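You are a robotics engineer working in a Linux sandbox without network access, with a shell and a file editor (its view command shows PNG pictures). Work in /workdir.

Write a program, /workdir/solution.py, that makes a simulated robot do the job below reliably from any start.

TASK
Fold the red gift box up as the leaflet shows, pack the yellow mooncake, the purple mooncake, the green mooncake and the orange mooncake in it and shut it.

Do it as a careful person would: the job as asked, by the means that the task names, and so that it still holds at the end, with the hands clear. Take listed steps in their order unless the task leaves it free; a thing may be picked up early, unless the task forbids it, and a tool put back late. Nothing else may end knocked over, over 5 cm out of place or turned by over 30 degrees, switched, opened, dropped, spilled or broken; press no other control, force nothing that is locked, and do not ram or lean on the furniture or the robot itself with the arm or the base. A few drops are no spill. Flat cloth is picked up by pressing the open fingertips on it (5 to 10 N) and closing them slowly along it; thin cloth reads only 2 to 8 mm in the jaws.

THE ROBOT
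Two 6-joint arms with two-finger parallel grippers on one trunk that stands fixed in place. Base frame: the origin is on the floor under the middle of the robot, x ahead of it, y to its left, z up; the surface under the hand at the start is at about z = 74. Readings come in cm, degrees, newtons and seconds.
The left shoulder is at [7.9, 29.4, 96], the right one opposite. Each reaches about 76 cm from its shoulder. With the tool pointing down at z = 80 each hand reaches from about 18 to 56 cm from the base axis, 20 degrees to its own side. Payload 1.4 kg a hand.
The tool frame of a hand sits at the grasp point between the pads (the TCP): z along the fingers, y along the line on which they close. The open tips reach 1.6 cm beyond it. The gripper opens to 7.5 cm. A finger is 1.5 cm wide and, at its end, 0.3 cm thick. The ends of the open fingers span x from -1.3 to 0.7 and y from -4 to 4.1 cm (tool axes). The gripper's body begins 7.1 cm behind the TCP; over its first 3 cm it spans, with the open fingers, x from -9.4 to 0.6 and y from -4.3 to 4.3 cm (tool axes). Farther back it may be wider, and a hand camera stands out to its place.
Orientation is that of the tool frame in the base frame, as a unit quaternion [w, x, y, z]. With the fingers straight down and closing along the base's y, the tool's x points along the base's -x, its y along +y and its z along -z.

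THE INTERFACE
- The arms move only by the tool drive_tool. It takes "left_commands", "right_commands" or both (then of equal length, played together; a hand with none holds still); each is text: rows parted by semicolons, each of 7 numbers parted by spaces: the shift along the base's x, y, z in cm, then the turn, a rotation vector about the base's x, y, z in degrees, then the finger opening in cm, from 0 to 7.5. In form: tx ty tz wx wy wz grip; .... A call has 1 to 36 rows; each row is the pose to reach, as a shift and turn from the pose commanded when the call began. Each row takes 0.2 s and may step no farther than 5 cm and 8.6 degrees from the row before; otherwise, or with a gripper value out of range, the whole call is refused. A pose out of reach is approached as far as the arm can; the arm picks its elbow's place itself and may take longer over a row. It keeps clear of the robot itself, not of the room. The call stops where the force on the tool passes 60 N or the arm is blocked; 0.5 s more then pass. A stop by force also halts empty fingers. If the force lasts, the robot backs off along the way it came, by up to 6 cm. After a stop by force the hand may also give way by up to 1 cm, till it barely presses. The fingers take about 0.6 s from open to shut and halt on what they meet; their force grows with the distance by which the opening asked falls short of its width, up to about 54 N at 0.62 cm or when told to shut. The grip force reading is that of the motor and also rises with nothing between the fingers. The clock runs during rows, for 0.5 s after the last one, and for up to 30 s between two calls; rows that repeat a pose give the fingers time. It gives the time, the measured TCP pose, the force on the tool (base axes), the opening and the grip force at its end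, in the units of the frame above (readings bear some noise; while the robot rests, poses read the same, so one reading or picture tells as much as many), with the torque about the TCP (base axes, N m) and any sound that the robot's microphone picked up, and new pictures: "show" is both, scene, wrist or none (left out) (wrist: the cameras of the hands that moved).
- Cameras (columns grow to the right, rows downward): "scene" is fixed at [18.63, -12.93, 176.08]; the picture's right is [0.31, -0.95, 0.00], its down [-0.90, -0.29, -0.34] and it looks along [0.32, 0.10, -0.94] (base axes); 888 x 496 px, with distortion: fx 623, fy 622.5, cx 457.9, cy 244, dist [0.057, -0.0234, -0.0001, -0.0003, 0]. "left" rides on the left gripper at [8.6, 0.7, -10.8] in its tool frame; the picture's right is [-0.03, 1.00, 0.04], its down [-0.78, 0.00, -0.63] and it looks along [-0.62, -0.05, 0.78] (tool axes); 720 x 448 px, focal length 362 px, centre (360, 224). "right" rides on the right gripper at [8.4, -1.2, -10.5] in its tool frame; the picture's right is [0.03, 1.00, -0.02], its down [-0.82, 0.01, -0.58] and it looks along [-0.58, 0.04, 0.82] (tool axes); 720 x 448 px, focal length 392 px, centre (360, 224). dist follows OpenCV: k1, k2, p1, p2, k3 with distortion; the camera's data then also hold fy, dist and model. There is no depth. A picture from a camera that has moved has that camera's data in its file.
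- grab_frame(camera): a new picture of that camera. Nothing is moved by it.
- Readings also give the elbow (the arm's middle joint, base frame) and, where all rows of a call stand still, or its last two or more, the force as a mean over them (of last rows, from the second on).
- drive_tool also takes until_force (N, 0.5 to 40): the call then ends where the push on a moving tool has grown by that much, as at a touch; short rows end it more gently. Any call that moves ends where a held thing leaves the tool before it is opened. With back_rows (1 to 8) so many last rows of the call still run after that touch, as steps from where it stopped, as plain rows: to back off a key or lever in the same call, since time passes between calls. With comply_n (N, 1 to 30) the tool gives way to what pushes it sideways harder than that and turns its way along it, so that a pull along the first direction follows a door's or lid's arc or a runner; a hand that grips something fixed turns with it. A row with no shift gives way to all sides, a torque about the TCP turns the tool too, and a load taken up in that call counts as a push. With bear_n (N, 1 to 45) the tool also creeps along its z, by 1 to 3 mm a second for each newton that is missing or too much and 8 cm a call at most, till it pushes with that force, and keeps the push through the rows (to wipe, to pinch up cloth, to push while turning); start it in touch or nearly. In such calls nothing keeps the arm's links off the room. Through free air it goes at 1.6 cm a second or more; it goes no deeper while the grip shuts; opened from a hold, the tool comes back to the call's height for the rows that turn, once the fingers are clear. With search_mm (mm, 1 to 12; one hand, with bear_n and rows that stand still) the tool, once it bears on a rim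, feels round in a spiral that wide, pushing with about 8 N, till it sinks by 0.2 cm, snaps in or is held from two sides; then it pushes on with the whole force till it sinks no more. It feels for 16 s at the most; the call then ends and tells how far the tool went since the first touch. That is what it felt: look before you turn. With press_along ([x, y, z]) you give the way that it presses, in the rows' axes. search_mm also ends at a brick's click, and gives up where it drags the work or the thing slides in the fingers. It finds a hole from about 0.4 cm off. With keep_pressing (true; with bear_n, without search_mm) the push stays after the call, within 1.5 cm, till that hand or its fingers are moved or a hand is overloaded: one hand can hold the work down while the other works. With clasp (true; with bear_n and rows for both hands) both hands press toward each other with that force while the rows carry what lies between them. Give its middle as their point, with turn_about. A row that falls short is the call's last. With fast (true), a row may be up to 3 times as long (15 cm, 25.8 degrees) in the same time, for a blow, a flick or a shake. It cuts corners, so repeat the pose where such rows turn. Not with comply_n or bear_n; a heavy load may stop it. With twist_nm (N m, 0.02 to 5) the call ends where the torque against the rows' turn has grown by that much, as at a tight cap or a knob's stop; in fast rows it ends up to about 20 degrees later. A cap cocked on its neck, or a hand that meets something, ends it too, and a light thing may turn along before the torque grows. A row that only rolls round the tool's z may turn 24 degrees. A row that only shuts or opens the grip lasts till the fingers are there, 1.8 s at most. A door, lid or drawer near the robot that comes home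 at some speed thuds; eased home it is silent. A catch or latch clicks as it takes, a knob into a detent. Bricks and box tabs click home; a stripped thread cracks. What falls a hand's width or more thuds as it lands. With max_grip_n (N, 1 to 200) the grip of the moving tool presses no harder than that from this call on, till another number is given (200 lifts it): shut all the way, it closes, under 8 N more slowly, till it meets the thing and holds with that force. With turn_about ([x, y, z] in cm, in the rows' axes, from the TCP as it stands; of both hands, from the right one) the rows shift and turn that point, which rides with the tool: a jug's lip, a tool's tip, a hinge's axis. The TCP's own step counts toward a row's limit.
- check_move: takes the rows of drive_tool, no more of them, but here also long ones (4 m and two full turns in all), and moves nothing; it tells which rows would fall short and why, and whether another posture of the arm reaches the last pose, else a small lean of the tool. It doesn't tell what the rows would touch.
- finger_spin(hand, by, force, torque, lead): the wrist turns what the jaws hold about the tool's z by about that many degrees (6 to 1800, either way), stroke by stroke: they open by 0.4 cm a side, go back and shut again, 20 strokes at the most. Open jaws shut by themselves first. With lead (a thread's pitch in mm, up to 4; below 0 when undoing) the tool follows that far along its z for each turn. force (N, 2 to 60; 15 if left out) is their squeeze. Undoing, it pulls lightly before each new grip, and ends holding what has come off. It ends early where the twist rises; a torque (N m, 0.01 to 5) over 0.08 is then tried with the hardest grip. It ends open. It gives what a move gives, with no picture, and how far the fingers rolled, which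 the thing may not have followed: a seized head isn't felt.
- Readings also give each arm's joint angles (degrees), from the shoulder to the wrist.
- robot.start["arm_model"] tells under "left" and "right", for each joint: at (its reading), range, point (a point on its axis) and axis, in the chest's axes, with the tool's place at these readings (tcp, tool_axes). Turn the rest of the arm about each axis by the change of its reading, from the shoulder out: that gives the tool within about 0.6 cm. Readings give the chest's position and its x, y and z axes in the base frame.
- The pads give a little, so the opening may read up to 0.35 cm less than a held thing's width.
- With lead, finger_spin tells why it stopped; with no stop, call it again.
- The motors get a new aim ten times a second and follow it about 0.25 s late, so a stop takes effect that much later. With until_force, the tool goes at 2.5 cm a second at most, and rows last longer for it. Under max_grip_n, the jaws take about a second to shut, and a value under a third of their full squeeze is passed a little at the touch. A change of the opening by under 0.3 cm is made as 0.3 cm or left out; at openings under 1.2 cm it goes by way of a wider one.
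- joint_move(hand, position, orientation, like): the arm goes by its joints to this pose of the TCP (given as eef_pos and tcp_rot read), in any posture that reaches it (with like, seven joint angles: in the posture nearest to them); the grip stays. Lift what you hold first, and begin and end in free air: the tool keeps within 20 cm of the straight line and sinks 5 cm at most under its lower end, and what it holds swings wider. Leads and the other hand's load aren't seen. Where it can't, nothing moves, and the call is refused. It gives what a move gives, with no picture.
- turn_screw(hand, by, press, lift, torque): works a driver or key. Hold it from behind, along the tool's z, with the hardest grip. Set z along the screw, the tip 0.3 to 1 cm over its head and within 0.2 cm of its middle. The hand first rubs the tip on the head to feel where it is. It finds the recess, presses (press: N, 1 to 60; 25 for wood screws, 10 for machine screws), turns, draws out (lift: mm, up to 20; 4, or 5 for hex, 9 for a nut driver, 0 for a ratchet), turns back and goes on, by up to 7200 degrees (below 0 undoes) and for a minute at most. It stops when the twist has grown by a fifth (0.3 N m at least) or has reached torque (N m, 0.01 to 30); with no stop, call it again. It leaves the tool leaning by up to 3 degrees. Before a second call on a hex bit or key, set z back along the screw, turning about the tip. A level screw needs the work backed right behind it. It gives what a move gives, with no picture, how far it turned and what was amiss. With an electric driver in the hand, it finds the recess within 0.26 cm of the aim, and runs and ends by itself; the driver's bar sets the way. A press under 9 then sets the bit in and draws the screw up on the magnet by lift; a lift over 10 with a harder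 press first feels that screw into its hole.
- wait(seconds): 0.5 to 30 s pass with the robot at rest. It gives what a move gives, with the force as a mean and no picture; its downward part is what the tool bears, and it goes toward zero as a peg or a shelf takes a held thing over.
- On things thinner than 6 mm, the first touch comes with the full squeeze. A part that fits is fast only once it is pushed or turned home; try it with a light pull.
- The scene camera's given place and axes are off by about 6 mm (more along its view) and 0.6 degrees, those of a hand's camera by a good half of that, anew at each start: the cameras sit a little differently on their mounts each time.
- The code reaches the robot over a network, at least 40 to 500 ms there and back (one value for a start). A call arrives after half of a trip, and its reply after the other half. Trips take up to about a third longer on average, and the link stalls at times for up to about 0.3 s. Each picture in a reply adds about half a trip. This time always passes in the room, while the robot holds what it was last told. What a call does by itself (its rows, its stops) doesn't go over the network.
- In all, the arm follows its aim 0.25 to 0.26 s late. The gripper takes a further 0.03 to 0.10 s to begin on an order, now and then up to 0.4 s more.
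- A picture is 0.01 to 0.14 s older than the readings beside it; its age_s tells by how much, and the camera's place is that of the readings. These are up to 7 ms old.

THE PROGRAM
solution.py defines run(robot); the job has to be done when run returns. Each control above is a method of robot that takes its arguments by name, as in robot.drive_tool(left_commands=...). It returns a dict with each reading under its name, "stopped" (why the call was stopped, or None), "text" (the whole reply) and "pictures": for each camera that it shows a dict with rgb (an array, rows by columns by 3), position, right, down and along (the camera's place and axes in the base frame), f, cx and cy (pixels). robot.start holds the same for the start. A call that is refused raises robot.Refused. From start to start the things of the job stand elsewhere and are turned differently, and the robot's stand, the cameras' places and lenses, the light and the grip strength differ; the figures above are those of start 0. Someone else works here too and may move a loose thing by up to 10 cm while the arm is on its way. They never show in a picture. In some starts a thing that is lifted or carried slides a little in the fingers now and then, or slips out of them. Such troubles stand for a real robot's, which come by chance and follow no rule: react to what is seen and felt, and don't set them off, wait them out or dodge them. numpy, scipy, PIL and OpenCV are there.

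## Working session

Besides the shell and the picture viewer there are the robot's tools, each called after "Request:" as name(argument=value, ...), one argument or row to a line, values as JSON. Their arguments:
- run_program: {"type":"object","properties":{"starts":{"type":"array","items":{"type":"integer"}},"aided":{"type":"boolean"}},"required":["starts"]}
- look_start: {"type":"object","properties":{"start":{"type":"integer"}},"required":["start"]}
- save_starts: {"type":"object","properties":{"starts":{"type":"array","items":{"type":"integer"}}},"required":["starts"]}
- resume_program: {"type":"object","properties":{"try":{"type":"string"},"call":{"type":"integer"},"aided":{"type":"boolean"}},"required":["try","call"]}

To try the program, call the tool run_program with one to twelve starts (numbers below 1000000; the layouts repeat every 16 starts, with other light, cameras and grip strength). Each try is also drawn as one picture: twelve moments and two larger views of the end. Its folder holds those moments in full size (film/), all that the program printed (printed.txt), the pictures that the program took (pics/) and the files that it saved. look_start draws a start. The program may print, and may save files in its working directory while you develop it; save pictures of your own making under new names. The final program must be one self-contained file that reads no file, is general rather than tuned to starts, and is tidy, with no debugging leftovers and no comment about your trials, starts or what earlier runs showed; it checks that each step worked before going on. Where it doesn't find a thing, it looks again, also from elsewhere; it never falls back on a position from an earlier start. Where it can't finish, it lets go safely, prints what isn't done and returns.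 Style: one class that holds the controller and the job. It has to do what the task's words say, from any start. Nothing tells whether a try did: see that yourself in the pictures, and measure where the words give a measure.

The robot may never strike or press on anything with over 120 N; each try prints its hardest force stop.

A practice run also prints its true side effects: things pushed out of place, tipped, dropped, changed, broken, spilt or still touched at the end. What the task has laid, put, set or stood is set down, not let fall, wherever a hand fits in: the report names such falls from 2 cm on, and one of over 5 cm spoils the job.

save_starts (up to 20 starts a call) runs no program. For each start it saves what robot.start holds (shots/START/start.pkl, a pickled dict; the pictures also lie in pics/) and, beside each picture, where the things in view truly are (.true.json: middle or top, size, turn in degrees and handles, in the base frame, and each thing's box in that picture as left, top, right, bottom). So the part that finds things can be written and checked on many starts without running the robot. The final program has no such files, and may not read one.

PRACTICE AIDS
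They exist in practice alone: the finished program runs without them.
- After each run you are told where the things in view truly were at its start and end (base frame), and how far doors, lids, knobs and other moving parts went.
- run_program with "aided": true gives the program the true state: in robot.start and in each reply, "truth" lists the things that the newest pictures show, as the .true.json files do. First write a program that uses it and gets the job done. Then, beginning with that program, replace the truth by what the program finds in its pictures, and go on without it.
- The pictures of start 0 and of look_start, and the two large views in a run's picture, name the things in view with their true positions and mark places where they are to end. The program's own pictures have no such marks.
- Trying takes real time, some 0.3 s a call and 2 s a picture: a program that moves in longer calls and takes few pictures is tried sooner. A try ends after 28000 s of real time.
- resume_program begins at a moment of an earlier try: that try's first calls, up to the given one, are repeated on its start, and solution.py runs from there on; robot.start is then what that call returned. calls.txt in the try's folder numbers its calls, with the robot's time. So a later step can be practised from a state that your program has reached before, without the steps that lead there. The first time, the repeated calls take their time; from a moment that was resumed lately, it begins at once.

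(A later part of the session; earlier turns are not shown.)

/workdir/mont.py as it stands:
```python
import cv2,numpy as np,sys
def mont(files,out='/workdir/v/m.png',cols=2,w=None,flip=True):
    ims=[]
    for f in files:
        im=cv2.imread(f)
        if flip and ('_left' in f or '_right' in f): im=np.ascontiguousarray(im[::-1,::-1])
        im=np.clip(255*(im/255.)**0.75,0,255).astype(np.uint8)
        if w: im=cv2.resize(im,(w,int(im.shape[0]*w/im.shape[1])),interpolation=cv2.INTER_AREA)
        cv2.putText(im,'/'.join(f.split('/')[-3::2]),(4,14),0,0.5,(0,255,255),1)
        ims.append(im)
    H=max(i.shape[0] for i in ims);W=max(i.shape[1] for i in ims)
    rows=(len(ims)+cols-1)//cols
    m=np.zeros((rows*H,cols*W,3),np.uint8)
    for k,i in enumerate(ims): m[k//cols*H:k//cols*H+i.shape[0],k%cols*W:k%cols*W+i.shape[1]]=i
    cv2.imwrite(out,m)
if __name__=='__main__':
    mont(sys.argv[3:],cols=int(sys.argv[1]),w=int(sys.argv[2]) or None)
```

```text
truly, parts that move: red gift box right front ear turns from 90 (shut) to 0 (open) degrees: -0 at the start, -2.6 to 150.6 on the way, 89.6 at the end; red gift box front wall turns from 90 (shut) to 0 (open) degrees: 0 at the start, -0.9 to 135.9 on the way, 89.4 at the end; red gift box right outer wall turns from 90 (shut) to 0 (open) degrees: 0 at the start, -0.1 to 90.6 on the way, 89.6 at the end; red gift box right wall top turns from 90 (shut) to 0 (open) degrees: 0 at the start, 0 to 95 on the way, 92.3 at the end; red gift box right inner wall turns from 90 (shut) to 0 (open) degrees: 0 at the start, 0 to 138.3 on the way, 87 at the end; red gift box left front ear turns from 90 (shut) to 0 (open) degrees: -0 at the start, -1.9 to 146 on the way, 89.6 at the end; red gift box right back ear turns from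 90 (shut) to 0 (open) degrees: 0 at the start, 0 to 145.9 on the way, 89.6 at the end; red gift box left outer wall turns from 90 (shut) to 0 (open) degrees: 0 at the start, -0.1 to 92.1 on the way, 89.6 at the end

start 351: the program ran to its end; ended at 1681 s after 933 calls; force stops 0; side effects: none; picture: runs/172_start351/film.png
truly, at the start (base frame, cm): red gift box middle [32.3, -4.9, 74.7], turned -95.0 degrees; yellow mooncake middle [27.4, 21.7, 75.8], turned -36.0 degrees; red gift box inside top [32.7, -4.9, 74.9], turned -95.0 degrees; purple mooncake middle [33.2, -45.2, 75.8], turned 109.0 degrees; green mooncake middle [44.3, -34.9, 75.8], turned -54.0 degrees; orange mooncake middle [39.5, 28.2, 75.8], turned 42.0 degrees; red gift box right wall top middle [30.9, -21.3, 74.7], turned to 0.0 degrees (shut 90.0, open 0.0); red gift box right outer wall middle [31.2, -17.8, 74.7], turned to 0.0 degrees (shut 90.0, open 0.0); red gift box left front ear middle [24.1, 8.3, 74.7], turned to -0.0 degrees (shut 90.0, open 0.0); red gift box right inner wall middle [30.6, -24.7, 74.7], turned to 0.0 degrees (shut 90.0, open 0.0); red gift box left outer wall middle [33.5, 8.1, 74.7], turned to 0.0 degrees (shut 90.0, open 0.0); red gift box right back ear middle [40.6, -18.0, 74.7], turned to 0.0 degrees (shut 90.0, open 0.0); red gift box front wall middle [22.9, -4.0, 74.7], turned to 0.0 degrees (shut 90.0, open 0.0); red gift box left wall top middle [33.8, 11.6, 74.7], turned to 0.0 degrees (shut 90.0, open 0.0); red gift box right front ear middle [21.9, -16.3, 74.7], turned to -0.0 degrees (shut 90.0, open 0.0); red gift box left inner wall middle [34.1, 15.0, 74.7], turned to 0.0 degrees (shut 90.0, open 0.0)
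truly, at the end (base frame, cm): yellow mooncake middle [43.0, 4.3, 76.1], turned -91.0 degrees; red gift box inside top [45.8, 0.7, 74.9], turned -91.0 degrees; purple mooncake middle [42.9, -2.5, 76.1], turned 89.0 degrees; green mooncake middle [48.7, -2.7, 76.1], turned -91.0 degrees; orange mooncake middle [48.8, 4.4, 76.1], turned -91.0 degrees; red gift box left wall top middle [45.6, 10.2, 81.0], turned to 93.7 degrees (shut 90.0, open 0.0); red gift box right wall top middle [45.2, -8.8, 81.0], turned to 89.6 degrees (shut 90.0, open 0.0); red gift box left outer wall middle [45.6, 10.5, 77.9], turned to 89.6 degrees (shut 90.0, open 0.0); red gift box left inner wall middle [45.6, 9.8, 77.9], turned to 85.7 degrees (shut 90.0, open 0.0); red gift box left lid wing middle [45.6, 9.0, 78.5], turned to 99.7 degrees (shut 90.0, open 0.0); red gift box right outer wall middle [45.2, -9.2, 77.9], turned to 89.6 degrees (shut 90.0, open 0.0); red gift box right inner wall middle [45.3, -8.5, 77.9], turned to 89.8 degrees (shut 90.0, open 0.0); red gift box right lid wing middle [45.3, -7.6, 78.5], turned to 99.3 degrees (shut 90.0, open 0.0); red gift box right back ear middle [48.7, -8.9, 77.7], turned to 89.6 degrees (shut 90.0, open 0.0); red gift box front wall middle [39.0, 0.8, 77.8], turned to 89.4 degrees (shut 90.0, open 0.0); red gift box lid middle [45.5, 0.7, 80.8], turned to 91.5 degrees (shut 90.0, open 0.0)
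truly, parts that move: red gift box right wall top turns from 90 (shut) to 0 (open) degrees: 0 at the start, -0.1 to 95 on the way, 89.6 at the end; red gift box right outer wall turns from 90 (shut) to 0 (open) degrees: 0 at the start, -0.1 to 90.5 on the way, 89.6 at the end; red gift box left front ear turns from 90 (shut) to 0 (open) degrees: -0 at the start, -2.1 to 144.3 on the way, 89.6 at the end; red gift box right inner wall turns from 90 (shut) to 0 (open) degrees: 0 at the start, 0 to 140.4 on the way, 89.8 at the end; red gift box left outer wall turns from 90 (shut) to 0 (open) degrees: 0 at the start, -0.1 to 91.3 on the way, 89.6 at the end; red gift box right back ear turns from 90 (shut) to 0 (open) degrees: 0 at the start, 0 to 150.7 on the way, 89.6 at the end; red gift box front wall turns from 90 (shut) to 0 (open) degrees: 0 at the start, 0 to 136.2 on the way, 89.4 at the end; red gift box left wall top turns from 90 (shut) to 0 (open) degrees: 0 at the start, -0.2 to 94.9 on the way, 93.7 at the end

start 352: the program ran to its end; ended at 1898 s after 942 calls; force stops 0; side effects: none; picture: runs/172_start352/film.png
truly, at the start (base frame, cm): red gift box middle [41.1, 4.8, 74.2], turned -88.0 degrees; yellow mooncake middle [48.2, 31.4, 75.2], turned -49.0 degrees; red gift box inside top [41.5, 4.8, 74.3], turned -88.0 degrees; purple mooncake middle [59.1, -26.0, 75.2], turned -62.0 degrees; green mooncake middle [50.6, 41.9, 75.2], turned 158.0 degrees; orange mooncake middle [30.7, -20.9, 75.2], turned 83.0 degrees; red gift box left front ear middle [31.3, 16.9, 74.2], turned to -0.0 degrees (shut 90.0, open 0.0); red gift box left wall top middle [40.6, 21.3, 74.2], turned to 0.0 degrees (shut 90.0, open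 0.0); red gift box left outer wall middle [40.7, 17.8, 74.2], turned to 0.0 degrees (shut 90.0, open 0.0); red gift box left inner wall middle [40.5, 24.7, 74.2], turned to 0.0 degrees (shut 90.0, open 0.0); red gift box right front ear middle [32.0, -7.8, 74.2], turned to -0.0 degrees (shut 90.0, open 0.0); red gift box front wall middle [31.6, 4.5, 74.2], turned to 0.0 degrees (shut 90.0, open 0.0); red gift box left back ear middle [50.1, 17.4, 74.2], turned to 0.0 degrees (shut 90.0, open 0.0); red gift box right outer wall middle [41.5, -8.2, 74.2], turned to 0.0 degrees (shut 90.0, open 0.0); red gift box right wall top middle [41.6, -11.7, 74.2], turned to 0.0 degrees (shut 90.0, open 0.0); red gift box right inner wall middle [41.7, -15.1, 74.2], turned to 0.0 degrees (shut 90.0, open 0.0)
truly, at the end (base frame, cm): red gift box right wall top middle [46.4, -9.6, 80.5], turned to 93.7 degrees (shut 90.0, open 0.0); red gift box left wall top middle [46.2, 9.5, 80.5], turned to 86.9 degrees (shut 90.0, open 0.0); red gift box right outer wall middle [46.4, -9.9, 77.4], turned to 89.6 degrees (shut 90.0, open 0.0); red gift box left outer wall middle [46.2, 9.8, 77.4], turned to 89.6 degrees (shut 90.0, open 0.0); red gift box right inner wall middle [46.4, -9.2, 77.3], turned to 85.6 degrees (shut 90.0, open 0.0); red gift box right lid wing middle [46.4, -8.4, 77.9], turned to 98.1 degrees (shut 90.0, open 0.0); red gift box left inner wall middle [46.2, 9.1, 77.4], turned to 92.4 degrees (shut 90.0, open 0.0); red gift box left lid wing middle [46.3, 8.3, 77.9], turned to 98.8 degrees (shut 90.0, open 0.0); red gift box front wall middle [39.9, -0.1, 77.3], turned to 89.4 degrees (shut 90.0, open 0.0); red gift box tuck flap middle [40.2, -0.1, 77.2],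 turned to 88.1 degrees (shut 90.0, open 0.0); red gift box lid middle [46.4, -0.1, 80.3], turned to 91.5 degrees (shut 90.0, open 0.0); red gift box back wall middle [52.7, 0.0, 77.4], turned to 90.6 degrees (shut 90.0, open 0.0)
truly, parts that move: red gift box left front ear turns from 90 (shut) to 0 (open) degrees: -0 at the start, -2.4 to 150.1 on the way, 89.6 at the end; red gift box left wall top turns from 90 (shut) to 0 (open) degrees: 0 at the start, 0 to 91.6 on the way, 86.9 at the end; red gift box left outer wall turns from 90 (shut) to 0 (open) degrees: 0 at the start, -0.1 to 91.7 on the way, 89.6 at the end; red gift box left inner wall turns from 90 (shut) to 0 (open) degrees: 0 at the start, -0.4 to 130.7 on the way, 92.4 at the end; red gift box right front ear turns from 90 (shut) to 0 (open) degrees: -0 at the start, -2.9 to 153.1 on the way, 89.6 at the end; red gift box front wall turns from 90 (shut) to 0 (open) degrees: 0 at the start, -0.8 to 136.4 on the way, 89.4 at the end; red gift box left back ear turns from 90 (shut) to 0 (open) degrees: 0 at the start, 0 to 148.8 on the way, 89.6 at the end; red gift box right outer wall turns from 90 (shut) to 0 (open) degrees: 0 at the start, -0.1 to 90.4 on the way, 89.6 at the end

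start 353: the program ran to its end; ended at 2229 s after 1131 calls; force stops 0; side effects: none; picture: runs/172_start353/film.png
truly, at the start (base frame, cm): red gift box middle [30.5, -1.2, 73.3], turned -144.0 degrees; yellow mooncake middle [48.1, -42.2, 74.3], turned -24.0 degrees; red gift box inside top [30.7, -1.5, 73.5], turned -144.0 degrees; purple mooncake middle [36.5, 33.5, 74.3], turned 79.0 degrees; green mooncake middle [40.3, -34.8, 74.3], turned 64.0 degrees; orange mooncake middle [59.5, 36.4, 74.3], turned -41.0 degrees; red gift box left front ear middle [34.9, 13.7, 73.3], turned to -0.0 degrees (shut 90.0, open 0.0); red gift box lid middle [41.7, -16.5, 73.3], turned to -0.0 degrees (shut 90.0, open 0.0); red gift box back wall middle [36.2, -8.9, 73.3], turned to -0.0 degrees (shut 90.0, open 0.0); red gift box right lid wing middle [32.9, -23.1, 73.3], turned to 0.0 degrees (shut 90.0, open 0.0); red gift box right back ear middle [26.1, -16.1, 73.3], turned to 0.0 degrees (shut 90.0, open 0.0); red gift box left wall top middle [43.8, 8.6, 73.3], turned to 0.0 degrees (shut 90.0, open 0.0); red gift box left outer wall middle [41.0, 6.5, 73.3], turned to 0.0 degrees (shut 90.0, open 0.0); red gift box left inner wall middle [46.6, 10.6, 73.3], turned to 0.0 degrees (shut 90.0, open 0.0); red gift box tuck flap middle [47.0, -23.7, 73.3], turned to -0.0 degrees (shut 90.0, open 0.0); red gift box front wall middle [24.9, 6.5, 73.3], turned to 0.0 degrees (shut 90.0, open 0.0)
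truly, at the end (base frame, cm): red gift box middle [44.1, 4.4, 73.3], turned -88.0 degrees; yellow mooncake middle [47.7, 1.0, 74.6], turned 2.0 degrees; purple mooncake middle [47.5, 8.2, 74.6], turned 2.0 degrees; green mooncake middle [42.4, 0.8, 74.6], turned 2.0 degrees; orange mooncake middle [42.1, 8.0, 74.6], turned -88.0 degrees; red gift box left wall top middle [43.8, 14.0, 79.6], turned to 93.6 degrees (shut 90.0, open 0.0); red gift box left outer wall middle [43.8, 14.3, 76.5], turned to 89.6 degrees (shut 90.0, open 0.0); red gift box left inner wall middle [43.8, 13.6, 76.5], turned to 85.7 degrees (shut 90.0, open 0.0); red gift box left lid wing middle [43.9, 12.8, 77.1], turned to 99.1 degrees (shut 90.0, open 0.0); red gift box right wall top middle [44.5, -5.1, 79.6], turned to 91.8 degrees (shut 90.0, open 0.0); red gift box lid middle [44.2, 4.4, 79.4], turned to 91.5 degrees (shut 90.0, open 0.0); red gift box front wall middle [37.7, 4.2, 76.5], turned to 89.4 degrees (shut 90.0, open 0.0); red gift box tuck flap middle [38.0, 4.2, 76.4], turned to 88.1 degrees (shut 90.0, open 0.0); red gift box right outer wall middle [44.5, -5.4, 76.5], turned to 89.6 degrees (shut 90.0, open 0.0); red gift box right inner wall middle [44.4, -4.7, 76.5], turned to 87.5 degrees (shut 90.0, open 0.0); red gift box right lid wing middle [44.5, -3.9, 77.1], turned to 98.3 degrees (shut 90.0, open 0.0)
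truly, parts that move: red gift box left front ear turns from 90 (shut) to 0 (open) degrees: -0 at the start, -2.7 to 148.7 on the way, 89.6 at the end; red gift box lid turns from 90 (shut) to 0 (open) degrees: -0 at the start, -10.1 to 91.5 on the way, 91.5 at the end; red gift box back wall turns from 90 (shut) to 0 (open) degrees: -0 at the start, -0.6 to 112.1 on the way, 90.6 at the end; red gift box right lid wing turns from 90 (shut) to 0 (open) degrees: 0 at the start, -0.8 to 166.2 on the way, 98.3 at the end; red gift box right back ear turns from 90 (shut) to 0 (open) degrees: 0 at the start, 0 to 152.2 on the way, 89.6 at the end; red gift box left wall top turns from 90 (shut) to 0 (open) degrees: 0 at the start, 0 to 95 on the way, 93.6 at the end; red gift box left outer wall turns from 90 (shut) to 0 (open) degrees: 0 at the start, -0.1 to 91.3 on the way, 89.6 at the end; red gift box left inner wall turns from 90 (shut) to 0 (open) degrees: 0 at the start, 0 to 131.2 on the way, 85.7 at the end
In trying to pack the orange mooncake, the orange mooncake cannot be picked up.

start 354: the program ran to its end; ended at 1802 s after 973 calls; force stops 0; side effects: none; picture: runs/172_start354/film.png
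truly, at the start (base frame, cm): red gift box middle [31.3, 3.1, 75.1], turned -77.0 degrees; yellow mooncake middle [47.7, -17.3, 76.1], turned -56.0 degrees; red gift box inside top [31.7, 3.2, 75.2], turned -77.0 degrees; purple mooncake middle [26.5, 32.5, 76.1], turned -9.0 degrees; green mooncake middle [37.4, -28.9, 76.1], turned -58.0 degrees; orange mooncake middle [45.0, 39.2, 76.1], turned -109.0 degrees; red gift box right outer wall middle [34.2, -9.6, 75.1], turned to 0.0 degrees (shut 90.0, open 0.0); red gift box right wall top middle [34.9, -13.0, 75.1], turned to 0.0 degrees (shut 90.0, open 0.0); red gift box left inner wall middle [26.8, 22.5, 75.1], turned to 0.0 degrees (shut 90.0, open 0.0); red gift box left wall top middle [27.6, 19.2, 75.1], turned to 0.0 degrees (shut 90.0, open 0.0); red gift box right front ear middle [24.8, -11.0, 75.1], turned to -0.0 degrees (shut 90.0, open 0.0); red gift box right inner wall middle [35.7, -16.3, 75.1], turned to 0.0 degrees (shut 90.0, open 0.0); red gift box left back ear middle [37.7, 17.3, 75.1], turned to 0.0 degrees (shut 90.0, open 0.0); red gift box left outer wall middle [28.4, 15.8, 75.1], turned to 0.0 degrees (shut 90.0, open 0.0); red gift box right back ear middle [43.2, -6.8, 75.1], turned to 0.0 degrees (shut 90.0, open 0.0); red gift box front wall middle [22.0, 1.0, 75.1], turned to 0.0 degrees (shut 90.0, open 0.0)
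truly, at the end (base frame, cm): red gift box middle [46.8, -2.3, 75.1], turned -90.0 degrees; red gift box right wall top middle [46.7, -11.9, 81.3], turned to 93.7 degrees (shut 90.0, open 0.0); red gift box right outer wall middle [46.7, -12.2, 78.2], turned to 89.6 degrees (shut 90.0, open 0.0); red gift box right inner wall middle [46.7, -11.5, 78.2], turned to 85.6 degrees (shut 90.0, open 0.0); red gift box right lid wing middle [46.8, -10.8, 78.8], turned to 96.8 degrees (shut 90.0, open 0.0); red gift box left wall top middle [46.8, 7.2, 81.4], turned to 90.3 degrees (shut 90.0, open 0.0); red gift box left outer wall middle [46.8, 7.5, 78.2], turned to 89.6 degrees (shut 90.0, open 0.0); red gift box left inner wall middle [46.8, 6.8, 78.3], turned to 89.1 degrees (shut 90.0, open 0.0); red gift box left lid wing middle [46.8, 6.0, 78.8], turned to 99.8 degrees (shut 90.0, open 0.0); red gift box front wall middle [40.3, -2.3, 78.2], turned to 89.4 degrees (shut 90.0, open 0.0); red gift box tuck flap middle [40.6, -2.3, 78.1], turned to 88.1 degrees (shut 90.0, open 0.0); red gift box lid middle [46.8, -2.3, 81.1], turned to 91.5 degrees (shut 90.0, open 0.0); red gift box back wall middle [53.1, -2.4, 78.2], turned to 90.6 degrees (shut 90.0, open 0.0)
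truly, parts that move: red gift box right outer wall turns from 90 (shut) to 0 (open) degrees: 0 at the start, -0.1 to 91.4 on the way, 89.6 at the end; red gift box right wall top turns from 90 (shut) to 0 (open) degrees: 0 at the start, -0.1 to 95 on the way, 93.7 at the end; red gift box left inner wall turns from 90 (shut) to 0 (open) degrees: 0 at the start, 0 to 140.5 on the way, 89.1 at the end; red gift box left wall top turns from 90 (shut) to 0 (open) degrees: 0 at the start, -0.1 to 94.7 on the way, 90.3 at the end; red gift box right front ear turns from 90 (shut) to 0 (open) degrees: -0 at the start, -2.1 to 152.8 on the way, 89.6 at the end; red gift box right inner wall turns from 90 (shut) to 0 (open) degrees: 0 at the start, 0 to 130.6 on the way, 85.6 at the end; red gift box left back ear turns from 90 (shut) to 0 (open) degrees: 0 at the start, 0 to 150.3 on the way, 89.6 at the end; red gift box left outer wall turns from 90 (shut) to 0 (open) degrees: 0 at the start, -0.1 to 90.5 on the way, 89.6 at the end
In trying to tuck the lid in, the left hand is held up.

start 355: the program ran to its end; ended at 1579 s after 963 calls; force stops 0; side effects: none; picture: runs/172_start355/film.png
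truly, at the start (base frame, cm): red gift box middle [41.1, -5.2, 75.0], turned -87.0 degrees; yellow mooncake middle [69.1, 21.0, 76.2], turned -87.0 degrees; red gift box inside top [41.5, -5.2, 75.2], turned -87.0 degrees; purple mooncake middle [35.0, -37.3, 76.2], turned 88.0 degrees; green mooncake middle [35.6, 38.4, 76.2], turned 167.0 degrees; orange mooncake middle [59.6, -29.0, 76.2], turned 36.0 degrees; red gift box right front ear middle [32.4, -18.1, 75.0], turned to -0.0 degrees (shut 90.0, open 0.0); red gift box right outer wall middle [41.9, -18.2, 75.0], turned to 0.0 degrees (shut 90.0, open 0.0); red gift box right wall top middle [42.1, -21.6, 75.0], turned to 0.0 degrees (shut 90.0, open 0.0); red gift box right inner wall middle [42.3, -25.1, 75.0], turned to 0.0 degrees (shut 90.0, open 0.0); red gift box front wall middle [31.6, -5.7, 75.0], turned to 0.0 degrees (shut 90.0, open 0.0); red gift box right back ear middle [51.2, -17.0, 75.0], turned to 0.0 degrees (shut 90.0, open 0.0); red gift box back wall middle [50.6, -4.6, 75.0], turned to -0.0 degrees (shut 90.0, open 0.0); red gift box left front ear middle [30.9, 6.6, 75.0], turned to -0.0 degrees (shut 90.0, open 0.0); red gift box right lid wing middle [60.8, -15.1, 75.0], turned to 0.0 degrees (shut 90.0, open 0.0); red gift box left outer wall middle [40.3, 7.8, 75.0], turned to 0.0 degrees (shut 90.0, open 0.0)
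truly, at the end (base frame, cm): purple mooncake middle [42.7, -1.9, 76.5], turned 88.0 degrees; orange mooncake middle [48.3, -2.4, 76.5], turned -1.0 degrees; red gift box left wall top middle [45.3, 10.8, 81.3], turned to 93.8 degrees (shut 90.0, open 0.0); red gift box right wall top middle [44.8, -8.3, 81.4], turned to 84.2 degrees (shut 90.0, open 0.0); red gift box right front ear middle [41.3, -8.2, 78.1], turned to 89.6 degrees (shut 90.0, open 0.0); red gift box left outer wall middle [45.3, 11.1, 78.2], turned to 89.6 degrees (shut 90.0, open 0.0); red gift box left lid wing middle [45.3, 9.9, 78.7], turned to 92.2 degrees (shut 90.0, open 0.0); red gift box right outer wall middle [44.8, -8.6, 78.2], turned to 89.6 degrees (shut 90.0, open 0.0); red gift box right inner wall middle [44.9, -7.9, 78.3], turned to 95.1 degrees (shut 90.0, open 0.0); red gift box right lid wing middle [44.9, -7.2, 78.8], turned to 95.4 degrees (shut 90.0, open 0.0); red gift box front wall middle [38.7, 1.4, 78.2], turned to 89.4 degrees (shut 90.0, open 0.0); red gift box tuck flap middle [39.0, 1.4, 78.1], turned to 88.1 degrees (shut 90.0, open 0.0); red gift box lid middle [45.2, 1.3, 81.1], turned to 91.5 degrees (shut 90.0, open 0.0); red gift box back wall middle [51.4, 1.1, 78.2], turned to 90.6 degrees (shut 90.0, open 0.0)
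truly, parts that move: red gift box right front ear turns from 90 (shut) to 0 (open) degrees: -0 at the start, -3 to 156.8 on the way, 89.6 at the end; red gift box right outer wall turns from 90 (shut) to 0 (open) degrees: 0 at the start, -0.1 to 92.7 on the way, 89.6 at the end; red gift box right wall top turns from 90 (shut) to 0 (open) degrees: 0 at the start, 0 to 89.3 on the way, 84.2 at the end; red gift box right inner wall turns from 90 (shut) to 0 (open) degrees: 0 at the start, 0 to 127.8 on the way, 95.1 at the end; red gift box front wall turns from 90 (shut) to 0 (open) degrees: 0 at the start, -1.3 to 137.1 on the way, 89.4 at the end; red gift box right back ear turns from 90 (shut) to 0 (open) degrees: 0 at the start, 0 to 149.3 on the way, 89.6 at the end; red gift box back wall turns from 90 (shut) to 0 (open) degrees: -0 at the start, -0 to 115.3 on the way, 90.6 at the end; red gift box left front ear turns from 90 (shut) to 0 (open) degrees: -0 at the start, -3.7 to 172 on the way, 89.6 at the end

start 356: the program ran to its end; ended at 1709 s after 958 calls; force stops 0; side effects: none; picture: runs/172_start356/film.png
truly, at the start (base frame, cm): red gift box middle [37.2, 1.9, 73.3], turned -87.0 degrees; yellow mooncake middle [52.5, 18.7, 74.3], turned -144.0 degrees; red gift box inside top [37.6, 1.9, 73.4], turned -87.0 degrees; purple mooncake middle [40.0, -32.6, 74.3], turned 38.0 degrees; green mooncake middle [28.5, -21.5, 74.3], turned 18.0 degrees; orange mooncake middle [44.8, 35.9, 74.3], turned -119.0 degrees; red gift box right wall top middle [38.0, -14.6, 73.3], turned to 0.0 degrees (shut 90.0, open 0.0); red gift box right outer wall middle [37.8, -11.1, 73.3], turned to 0.0 degrees (shut 90.0, open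 0.0); red gift box right inner wall middle [38.2, -18.0, 73.3], turned to 0.0 degrees (shut 90.0, open 0.0); red gift box right front ear middle [28.4, -10.9, 73.3], turned to -0.0 degrees (shut 90.0, open 0.0); red gift box right back ear middle [47.2, -10.0, 73.3], turned to 0.0 degrees (shut 90.0, open 0.0); red gift box front wall middle [27.7, 1.4, 73.3], turned to 0.0 degrees (shut 90.0, open 0.0); red gift box back wall middle [46.8, 2.3, 73.3], turned to -0.0 degrees (shut 90.0, open 0.0); red gift box right lid wing middle [56.8, -8.3, 73.3], turned to 0.0 degrees (shut 90.0, open 0.0); red gift box lid middle [56.2, 2.7, 73.3], turned to -0.0 degrees (shut 90.0, open 0.0); red gift box left outer wall middle [36.6, 14.9, 73.3], turned to 0.0 degrees (shut 90.0, open 0.0)
truly, at the end (base frame, cm): red gift box middle [45.0, -1.1, 73.3], turned -90.0 degrees; red gift box right wall top middle [45.0, -10.6, 79.6], turned to 93.5 degrees (shut 90.0, open 0.0); red gift box left wall top middle [45.0, 8.5, 79.6], turned to 89.0 degrees (shut 90.0, open 0.0); red gift box right outer wall middle [45.0, -10.9, 76.4], turned to 89.6 degrees (shut 90.0, open 0.0); red gift box right inner wall middle [45.0, -10.2, 76.4], turned to 85.9 degrees (shut 90.0, open 0.0); red gift box right lid wing middle [45.0, -9.4, 77.0], turned to 98.7 degrees (shut 90.0, open 0.0); red gift box left outer wall middle [45.0, 8.8, 76.4], turned to 89.6 degrees (shut 90.0, open 0.0); red gift box left inner wall middle [45.0, 8.1, 76.5], turned to 90.4 degrees (shut 90.0, open 0.0); red gift box left lid wing middle [45.1, 7.4, 77.0], turned to 96.8 degrees (shut 90.0, open 0.0); red gift box lid middle [45.1, -1.1, 79.3], turned to 91.5 degrees (shut 90.0, open 0.0); red gift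 box front wall middle [38.6, -1.0, 76.4], turned to 89.4 degrees (shut 90.0, open 0.0); red gift box tuck flap middle [38.9, -1.1, 76.3], turned to 88.1 degrees (shut 90.0, open 0.0); red gift box back wall middle [51.4, -1.1, 76.4], turned to 90.6 degrees (shut 90.0, open 0.0)
truly, parts that move: red gift box right wall top turns from 90 (shut) to 0 (open) degrees: 0 at the start, -0.1 to 95 on the way, 93.5 at the end; red gift box right outer wall turns from 90 (shut) to 0 (open) degrees: 0 at the start, -0.1 to 90.5 on the way, 89.6 at the end; red gift box right inner wall turns from 90 (shut) to 0 (open) degrees: 0 at the start, -0.2 to 140.1 on the way, 85.9 at the end; red gift box right front ear turns from 90 (shut) to 0 (open) degrees: -0 at the start, -3.2 to 152.7 on the way, 89.6 at the end; red gift box right back ear turns from 90 (shut) to 0 (open) degrees: 0 at the start, 0 to 150 on the way, 89.6 at the end; red gift box front wall turns from 90 (shut) to 0 (open) degrees: 0 at the start, -1 to 136.3 on the way, 89.4 at the end; red gift box back wall turns from 90 (shut) to 0 (open) degrees: -0 at the start, -0 to 107 on the way, 90.6 at the end; red gift box right lid wing turns from 90 (shut) to 0 (open) degrees: 0 at the start, 0 to 165.5 on the way, 98.7 at the end

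start 357: the program ran to its end; ended at 1570 s after 913 calls; force stops 0; side effects: none; picture: runs/172_start357/film.png
truly, at the start (base frame, cm): red gift box middle [32.4, -5.8, 75.0], turned -108.0 degrees; yellow mooncake middle [38.5, 33.1, 76.0], turned -167.0 degrees; red gift box inside top [32.7, -5.9, 75.1], turned -108.0 degrees; purple mooncake middle [34.0, -49.9, 76.0], turned 70.0 degrees; green mooncake middle [47.4, -32.9, 76.0], turned -75.0 degrees; orange mooncake middle [50.1, 15.8, 76.0], turned 141.0 degrees; red gift box right inner wall middle [26.2, -24.7, 75.0], turned to 0.0 degrees (shut 90.0, open 0.0); red gift box right wall top middle [27.2, -21.5, 75.0], turned to 0.0 degrees (shut 90.0, open 0.0); red gift box right outer wall middle [28.3, -18.2, 75.0], turned to 0.0 degrees (shut 90.0, open 0.0); red gift box right back ear middle [37.5, -20.5, 75.0], turned to 0.0 degrees (shut 90.0, open 0.0); red gift box right front ear middle [19.6, -14.6, 75.0], turned to -0.0 degrees (shut 90.0, open 0.0); red gift box right lid wing middle [47.1, -22.2, 75.0], turned to 0.0 degrees (shut 90.0, open 0.0); red gift box back wall middle [41.5, -8.8, 75.0], turned to -0.0 degrees (shut 90.0, open 0.0); red gift box front wall middle [23.3, -2.9, 75.0], turned to 0.0 degrees (shut 90.0, open 0.0); red gift box lid middle [50.4, -11.7, 75.0], turned to -0.0 degrees (shut 90.0, open 0.0); red gift box tuck flap middle [58.9, -14.5, 75.0], turned to -0.0 degrees (shut 90.0, open 0.0)
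truly, at the end (base frame, cm): red gift box right wall top middle [46.3, -11.8, 81.2], turned to 93.8 degrees (shut 90.0, open 0.0); red gift box right outer wall middle [46.3, -12.2, 78.1], turned to 89.6 degrees (shut 90.0, open 0.0); red gift box right inner wall middle [46.3, -11.4, 78.1], turned to 85.6 degrees (shut 90.0, open 0.0); red gift box right lid wing middle [46.3, -10.8, 78.7], turned to 95.0 degrees (shut 90.0, open 0.0); red gift box left wall top middle [46.0, 7.2, 81.3], turned to 85.8 degrees (shut 90.0, open 0.0); red gift box left outer wall middle [46.0, 7.5, 78.1], turned to 89.6 degrees (shut 90.0, open 0.0); red gift box left inner wall middle [46.0, 6.8, 78.2], turned to 93.5 degrees (shut 90.0, open 0.0); red gift box left lid wing middle [46.1, 6.0, 78.7], turned to 99.4 degrees (shut 90.0, open 0.0); red gift box front wall middle [39.7, -2.4, 78.1], turned to 89.4 degrees (shut 90.0, open 0.0); red gift box tuck flap middle [40.0, -2.4, 78.0], turned to 88.1 degrees (shut 90.0, open 0.0); red gift box lid middle [46.2, -2.3, 81.0], turned to 91.5 degrees (shut 90.0, open 0.0); red gift box back wall middle [52.5, -2.2, 78.1], turned to 90.6 degrees (shut 90.0, open 0.0)
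truly, parts that move: red gift box right inner wall turns from 90 (shut) to 0 (open) degrees: 0 at the start, 0 to 139.8 on the way, 85.6 at the end; red gift box right wall top turns from 90 (shut) to 0 (open) degrees: 0 at the start, 0 to 95 on the way, 93.8 at the end; red gift box right outer wall turns from 90 (shut) to 0 (open) degrees: 0 at the start, -0.1 to 90.5 on the way, 89.6 at the end; red gift box right back ear turns from 90 (shut) to 0 (open) degrees: 0 at the start, 0 to 145.5 on the way, 89.6 at the end; red gift box right front ear turns from 90 (shut) to 0 (open) degrees: -0 at the start, -3.3 to 151.3 on the way, 89.6 at the end; red gift box right lid wing turns from 90 (shut) to 0 (open) degrees: 0 at the start, 0 to 159.7 on the way, 95 at the end; red gift box back wall turns from 90 (shut) to 0 (open) degrees: -0 at the start, -0 to 113 on the way, 90.6 at the end; red gift box front wall turns from 90 (shut) to 0 (open) degrees: 0 at the start, 0 to 136.9 on the way, 89.4 at the end

start 358: the program ran to its end; ended at 2090 s after 1001 calls; force stops 0; side effects: none; picture: runs/172_start358/film.png
truly, at the start (base frame, cm): red gift box middle [45.2, 13.5, 73.2], turned -53.0 degrees; yellow mooncake middle [69.6, -20.7, 74.2], turned 40.0 degrees; red gift box inside top [45.5, 13.8, 73.4], turned -53.0 degrees; purple mooncake middle [53.0, 46.9, 74.2], turned -135.0 degrees; green mooncake middle [58.6, -10.8, 74.2], turned 88.0 degrees; orange mooncake middle [39.5, 40.7, 74.2], turned -163.0 degrees; red gift box left wall top middle [35.2, 26.6, 73.2], turned to 0.0 degrees (shut 90.0, open 0.0); red gift box left inner wall middle [33.1, 29.3, 73.2], turned to 0.0 degrees (shut 90.0, open 0.0); red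 gift box left outer wall middle [37.3, 23.8, 73.2], turned to 0.0 degrees (shut 90.0, open 0.0); red gift box left back ear middle [45.2, 29.1, 73.2], turned to 0.0 degrees (shut 90.0, open 0.0); red gift box left front ear middle [30.2, 17.6, 73.2], turned to -0.0 degrees (shut 90.0, open 0.0); red gift box left lid wing middle [53.6, 33.9, 73.2], turned to 0.0 degrees (shut 90.0, open 0.0); red gift box back wall middle [52.8, 19.4, 73.2], turned to -0.0 degrees (shut 90.0, open 0.0); red gift box front wall middle [37.6, 7.7, 73.2], turned to 0.0 degrees (shut 90.0, open 0.0); red gift box lid middle [60.2, 25.1, 73.2], turned to -0.0 degrees (shut 90.0, open 0.0); red gift box tuck flap middle [67.4, 30.6, 73.2], turned to -0.0 degrees (shut 90.0, open 0.0)
truly, at the end (base frame, cm): red gift box middle [46.3, -0.1, 73.2], turned -87.0 degrees; red gift box right wall top middle [46.8, -9.6, 79.5], turned to 93.7 degrees (shut 90.0, open 0.0); red gift box left wall top middle [45.9, 9.4, 79.5], turned to 88.4 degrees (shut 90.0, open 0.0); red gift box right outer wall middle [46.8, -10.0, 76.4], turned to 89.6 degrees (shut 90.0, open 0.0); red gift box right inner wall middle [46.8, -9.3, 76.4], turned to 85.7 degrees (shut 90.0, open 0.0); red gift box right lid wing middle [46.8, -8.5, 77.0], turned to 98.2 degrees (shut 90.0, open 0.0); red gift box left outer wall middle [45.8, 9.7, 76.4], turned to 89.6 degrees (shut 90.0, open 0.0); red gift box left inner wall middle [45.9, 9.0, 76.4], turned to 90.9 degrees (shut 90.0, open 0.0); red gift box left lid wing middle [46.0, 8.3, 77.0], turned to 96.4 degrees (shut 90.0, open 0.0); red gift box front wall middle [39.9, -0.4, 76.4], turned to 89.4 degrees (shut 90.0, open 0.0); red gift box tuck flap middle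 [40.2, -0.4, 76.3], turned to 88.1 degrees (shut 90.0, open 0.0); red gift box lid middle [46.4, -0.1, 79.3], turned to 91.5 degrees (shut 90.0, open 0.0); red gift box back wall middle [52.7, 0.2, 76.4], turned to 90.6 degrees (shut 90.0, open 0.0)
truly, parts that move: red gift box left wall top turns from 90 (shut) to 0 (open) degrees: 0 at the start, -0.1 to 91.8 on the way, 88.4 at the end; red gift box left inner wall turns from 90 (shut) to 0 (open) degrees: 0 at the start, -0.3 to 131.8 on the way, 90.9 at the end; red gift box left outer wall turns from 90 (shut) to 0 (open) degrees: 0 at the start, -1.4 to 91.2 on the way, 89.6 at the end; red gift box left back ear turns from 90 (shut) to 0 (open) degrees: 0 at the start, 0 to 146.8 on the way, 89.6 at the end; red gift box left front ear turns from 90 (shut) to 0 (open) degrees: -0 at the start, -3.5 to 149 on the way, 89.6 at the end; red gift box left lid wing turns from 90 (shut) to 0 (open) degrees: 0 at the start, 0 to 161.5 on the way, 96.4 at the end; red gift box back wall turns from 90 (shut) to 0 (open) degrees: -0 at the start, -0 to 121 on the way, 90.6 at the end; red gift box front wall turns from 90 (shut) to 0 (open) degrees: 0 at the start, 0 to 137.2 on the way, 89.4 at the end
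In trying to tuck the lid in, the left hand is held up.

start 359: the program ran to its end; ended at 1785 s after 1006 calls; force stops 0; side effects: none; picture: runs/172_start359/film.png
truly, at the start (base frame, cm): red gift box middle [41.7, 15.5, 75.0], turned -70.0 degrees; yellow mooncake middle [61.6, 51.1, 76.0], turned 44.0 degrees; red gift box inside top [42.0, 15.7, 75.2], turned -70.0 degrees; purple mooncake middle [50.2, -21.0, 76.0], turned -5.0 degrees; green mooncake middle [70.4, 4.7, 76.0], turned -14.0 degrees; orange mooncake middle [49.6, 43.8, 76.0], turned 20.0 degrees; red gift box left inner wall middle [34.7, 34.2, 75.0], turned to 0.0 degrees (shut 90.0, open 0.0); red gift box left front ear middle [28.5, 23.8, 75.0], turned to -0.0 degrees (shut 90.0, open 0.0); red gift box left wall top middle [35.9, 31.0, 75.0], turned to 0.0 degrees (shut 90.0, open 0.0); red gift box left outer wall middle [37.1, 27.7, 75.0], turned to 0.0 degrees (shut 90.0, open 0.0); red gift box left back ear middle [46.2, 30.4, 75.0], turned to 0.0 degrees (shut 90.0, open 0.0); red gift box front wall middle [32.7, 12.2, 75.0], turned to 0.0 degrees (shut 90.0, open 0.0); red gift box back wall middle [50.6, 18.9, 75.0], turned to -0.0 degrees (shut 90.0, open 0.0); red gift box left lid wing middle [55.7, 32.6, 75.0], turned to 0.0 degrees (shut 90.0, open 0.0); red gift box right front ear middle [37.1, 0.7, 75.0], turned to -0.0 degrees (shut 90.0, open 0.0); red gift box lid middle [59.4, 22.2, 75.0], turned to -0.0 degrees (shut 90.0, open 0.0)
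truly, at the end (base frame, cm): red gift box middle [43.9, 0.2, 75.0], turned -89.0 degrees; red gift box left wall top middle [43.8, 9.7, 81.3], turned to 87.9 degrees (shut 90.0, open 0.0); red gift box right wall top middle [44.0, -9.3, 81.3], turned to 93.0 degrees (shut 90.0, open 0.0); red gift box left outer wall middle [43.8, 10.1, 78.2], turned to 89.6 degrees (shut 90.0, open 0.0); red gift box right outer wall middle [44.0, -9.6, 78.2], turned to 89.6 degrees (shut 90.0, open 0.0); red gift box left inner wall middle [43.8, 9.3, 78.2], turned to 91.4 degrees (shut 90.0, open 0.0); red gift box left lid wing middle [43.9, 8.6, 78.7], turned to 97.2 degrees (shut 90.0, open 0.0); red gift box right inner wall middle [44.0, -8.9, 78.2], turned to 86.4 degrees (shut 90.0, open 0.0); red gift box right lid wing middle [44.1, -8.3, 78.7], turned to 95.3 degrees (shut 90.0, open 0.0); red gift box lid middle [44.0, 0.2, 81.1], turned to 91.5 degrees (shut 90.0, open 0.0); red gift box front wall middle [37.5, 0.1, 78.1], turned to 89.4 degrees (shut 90.0, open 0.0); red gift box tuck flap middle [37.8, 0.1, 78.0], turned to 88.1 degrees (shut 90.0, open 0.0); red gift box back wall middle [50.3, 0.3, 78.2], turned to 90.6 degrees (shut 90.0, open 0.0)
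truly, parts that move: red gift box left inner wall turns from 90 (shut) to 0 (open) degrees: 0 at the start, 0 to 130 on the way, 91.4 at the end; red gift box left front ear turns from 90 (shut) to 0 (open) degrees: -0 at the start, -1.7 to 149.2 on the way, 89.6 at the end; red gift box left wall top turns from 90 (shut) to 0 (open) degrees: 0 at the start, -0.1 to 91.6 on the way, 87.9 at the end; red gift box left outer wall turns from 90 (shut) to 0 (open) degrees: 0 at the start, -0.1 to 91.4 on the way, 89.6 at the end; red gift box left back ear turns from 90 (shut) to 0 (open) degrees: 0 at the start, 0 to 150.5 on the way, 89.6 at the end; red gift box front wall turns from 90 (shut) to 0 (open) degrees: 0 at the start, -1.1 to 135.8 on the way, 89.4 at the end; red gift box back wall turns from 90 (shut) to 0 (open) degrees: -0 at the start, -0 to 109.6 on the way, 90.6 at the end; red gift box left lid wing turns from 90 (shut) to 0 (open) degrees: 0 at the start, -2.9 to 162.8 on the way, 97.2 at the end
```

```bash
cd /workdir; python3 pk.py 172 2>&1 | tail -3; cat pk.py | head -20; cmp solution.py solution_172.py && echo same
```

```text
# last wrist picture before the lid is lowered: the one with most purple+green pixels among the late ones
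import sys,glob,cv2,numpy as np,os
out=[]
for d in sorted(glob.glob('runs/%s_*'%sys.argv[1])):
    fs=sorted([f for f in glob.glob(d+'/pics/*.png') if 'scene' not in f],key=lambda f:int(os.path.basename(f).split('_')[0]))[-7:]
    def sc(f):
        h=cv2.cvtColor(cv2.imread(f),cv2.COLOR_BGR2HSV).astype(int);ok=(h[...,1]>70)&(h[...,2]>40)
        return min((ok&(h[...,0]>45)&(h[...,0]<85)).sum(),(ok&(h[...,0]>120)&(h[...,0]<160)).sum())
    out.append(max(fs,key=sc))
os.system('python3 mont.py 4 450 '+' '.join(out))
same
```

View /workdir/v/m.png

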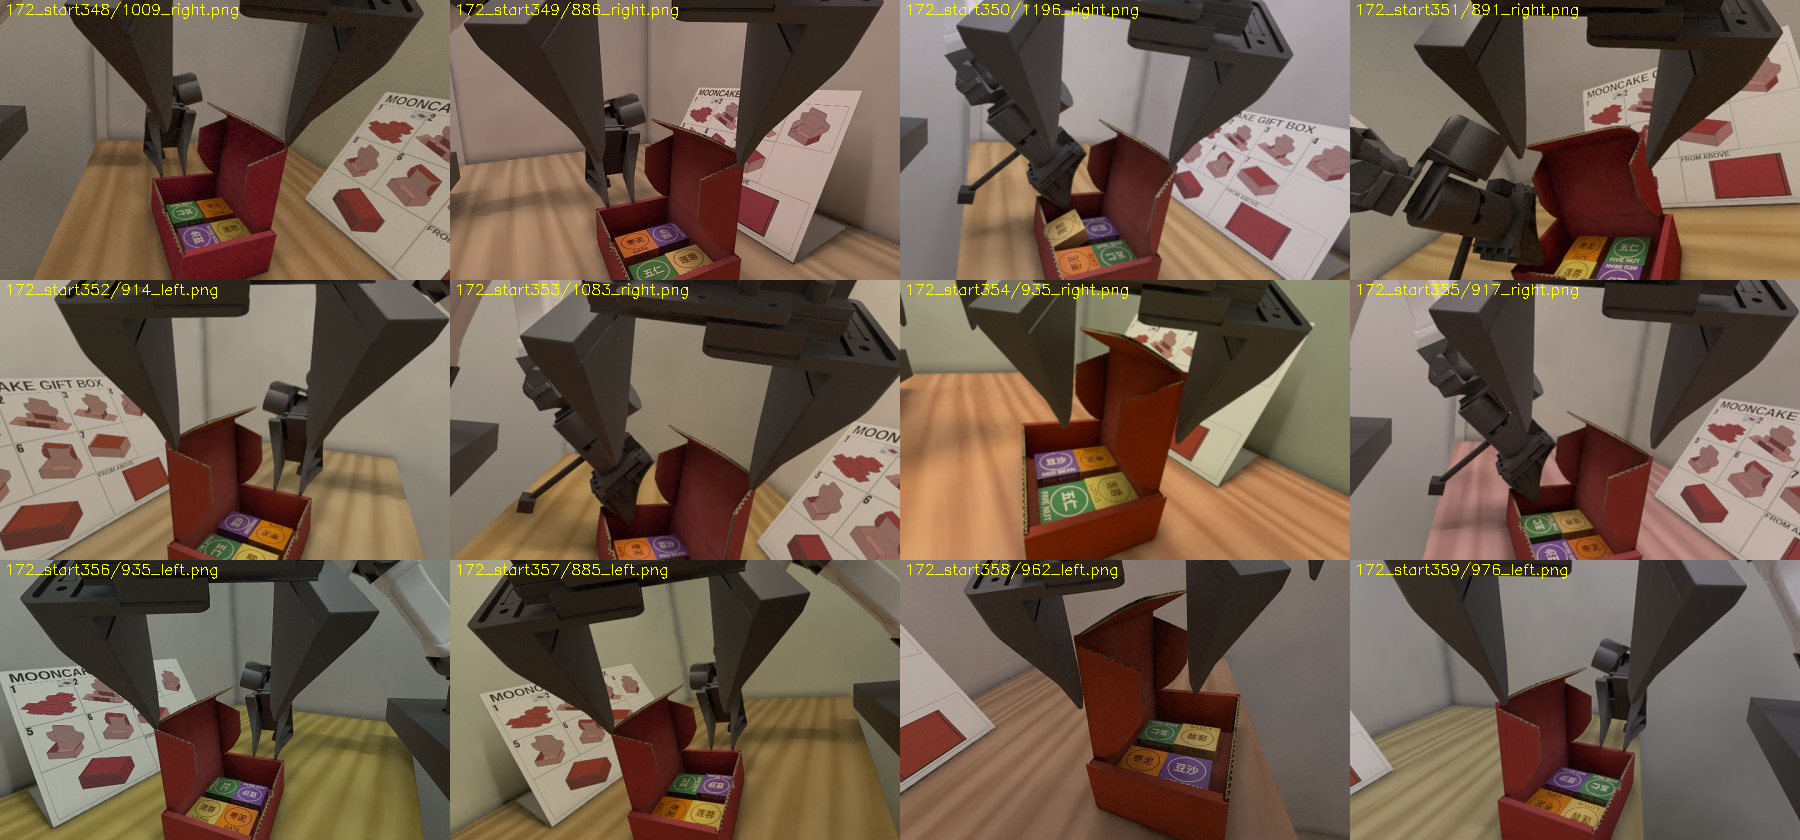

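```bash
cd /workdir; ls runs/172_start350/film | tail -4; python3 mont.py 4 450 $(for d in runs/172_start*; do ls $d/film/*.png | sort | tail -1; done); cat runs/172_start*/printed.txt | cut -c1-160; grep -n "^class \|^def run" solution.py; grep -niE "start [0-9]|trial|debug|earlier run|todo" solution.py | cut -c1-140 | head
```

```text
08_2272s.png
09_2344s.png
10_2371s.png
11_2502s.png
In trying to pack the orange mooncake, the orange mooncake cannot be picked up.
In trying to tuck the lid in, the left hand is held up.
In trying to tuck the lid in, the left hand is held up.
320:class Unfinished(Exception):
324:class GiftBoxJob:
2191:def run(robot):
568:            trials = [state + scale * spread * chance.normal(size=len(guess)) for state in best for _ in range(300 // len(best))]
569:            best = sorted(best + trials, key=lambda state: self.mismatch(views, state))[:6]
606:                trials = np.tile(state, (len(angles) + 1, 1))
607:                trials[1:, i] = angles
608:                scores = np.array([rate(trial)[0] for trial in trials])
609:                state = trials[scores.argmax()]
611:                    scatter[i] = np.sqrt(np.average((trials[:, i] - state[i]) ** 2, weights=np.exp((scores - scores.max()) / 3)) + 4)
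```

View /workdir/v/m.png

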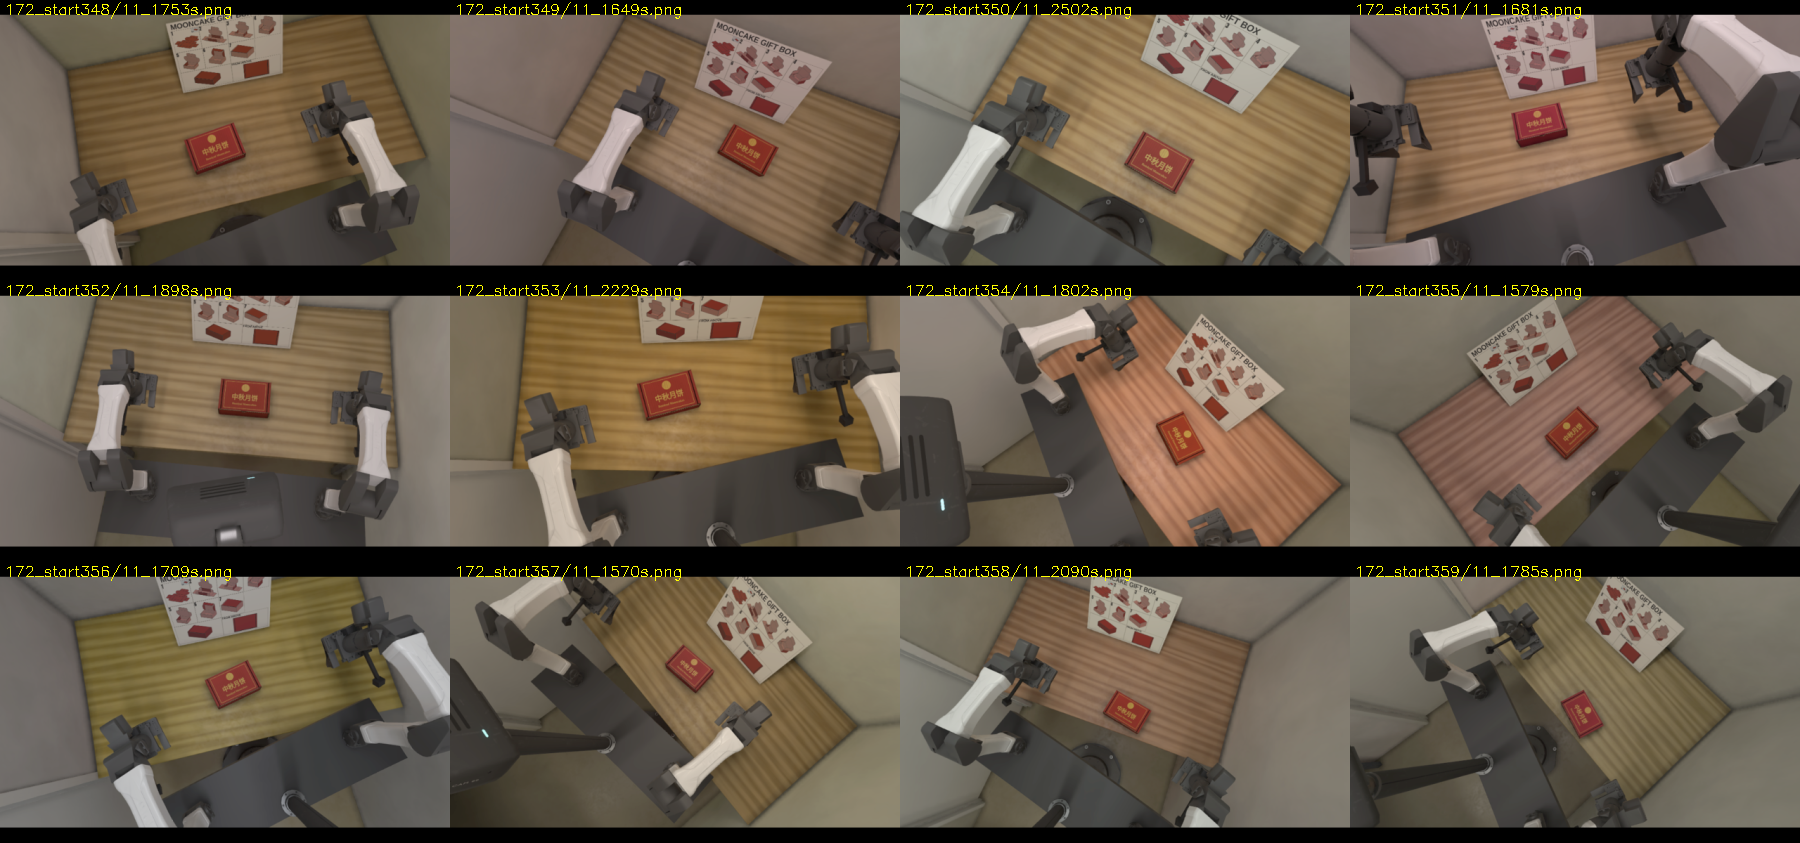

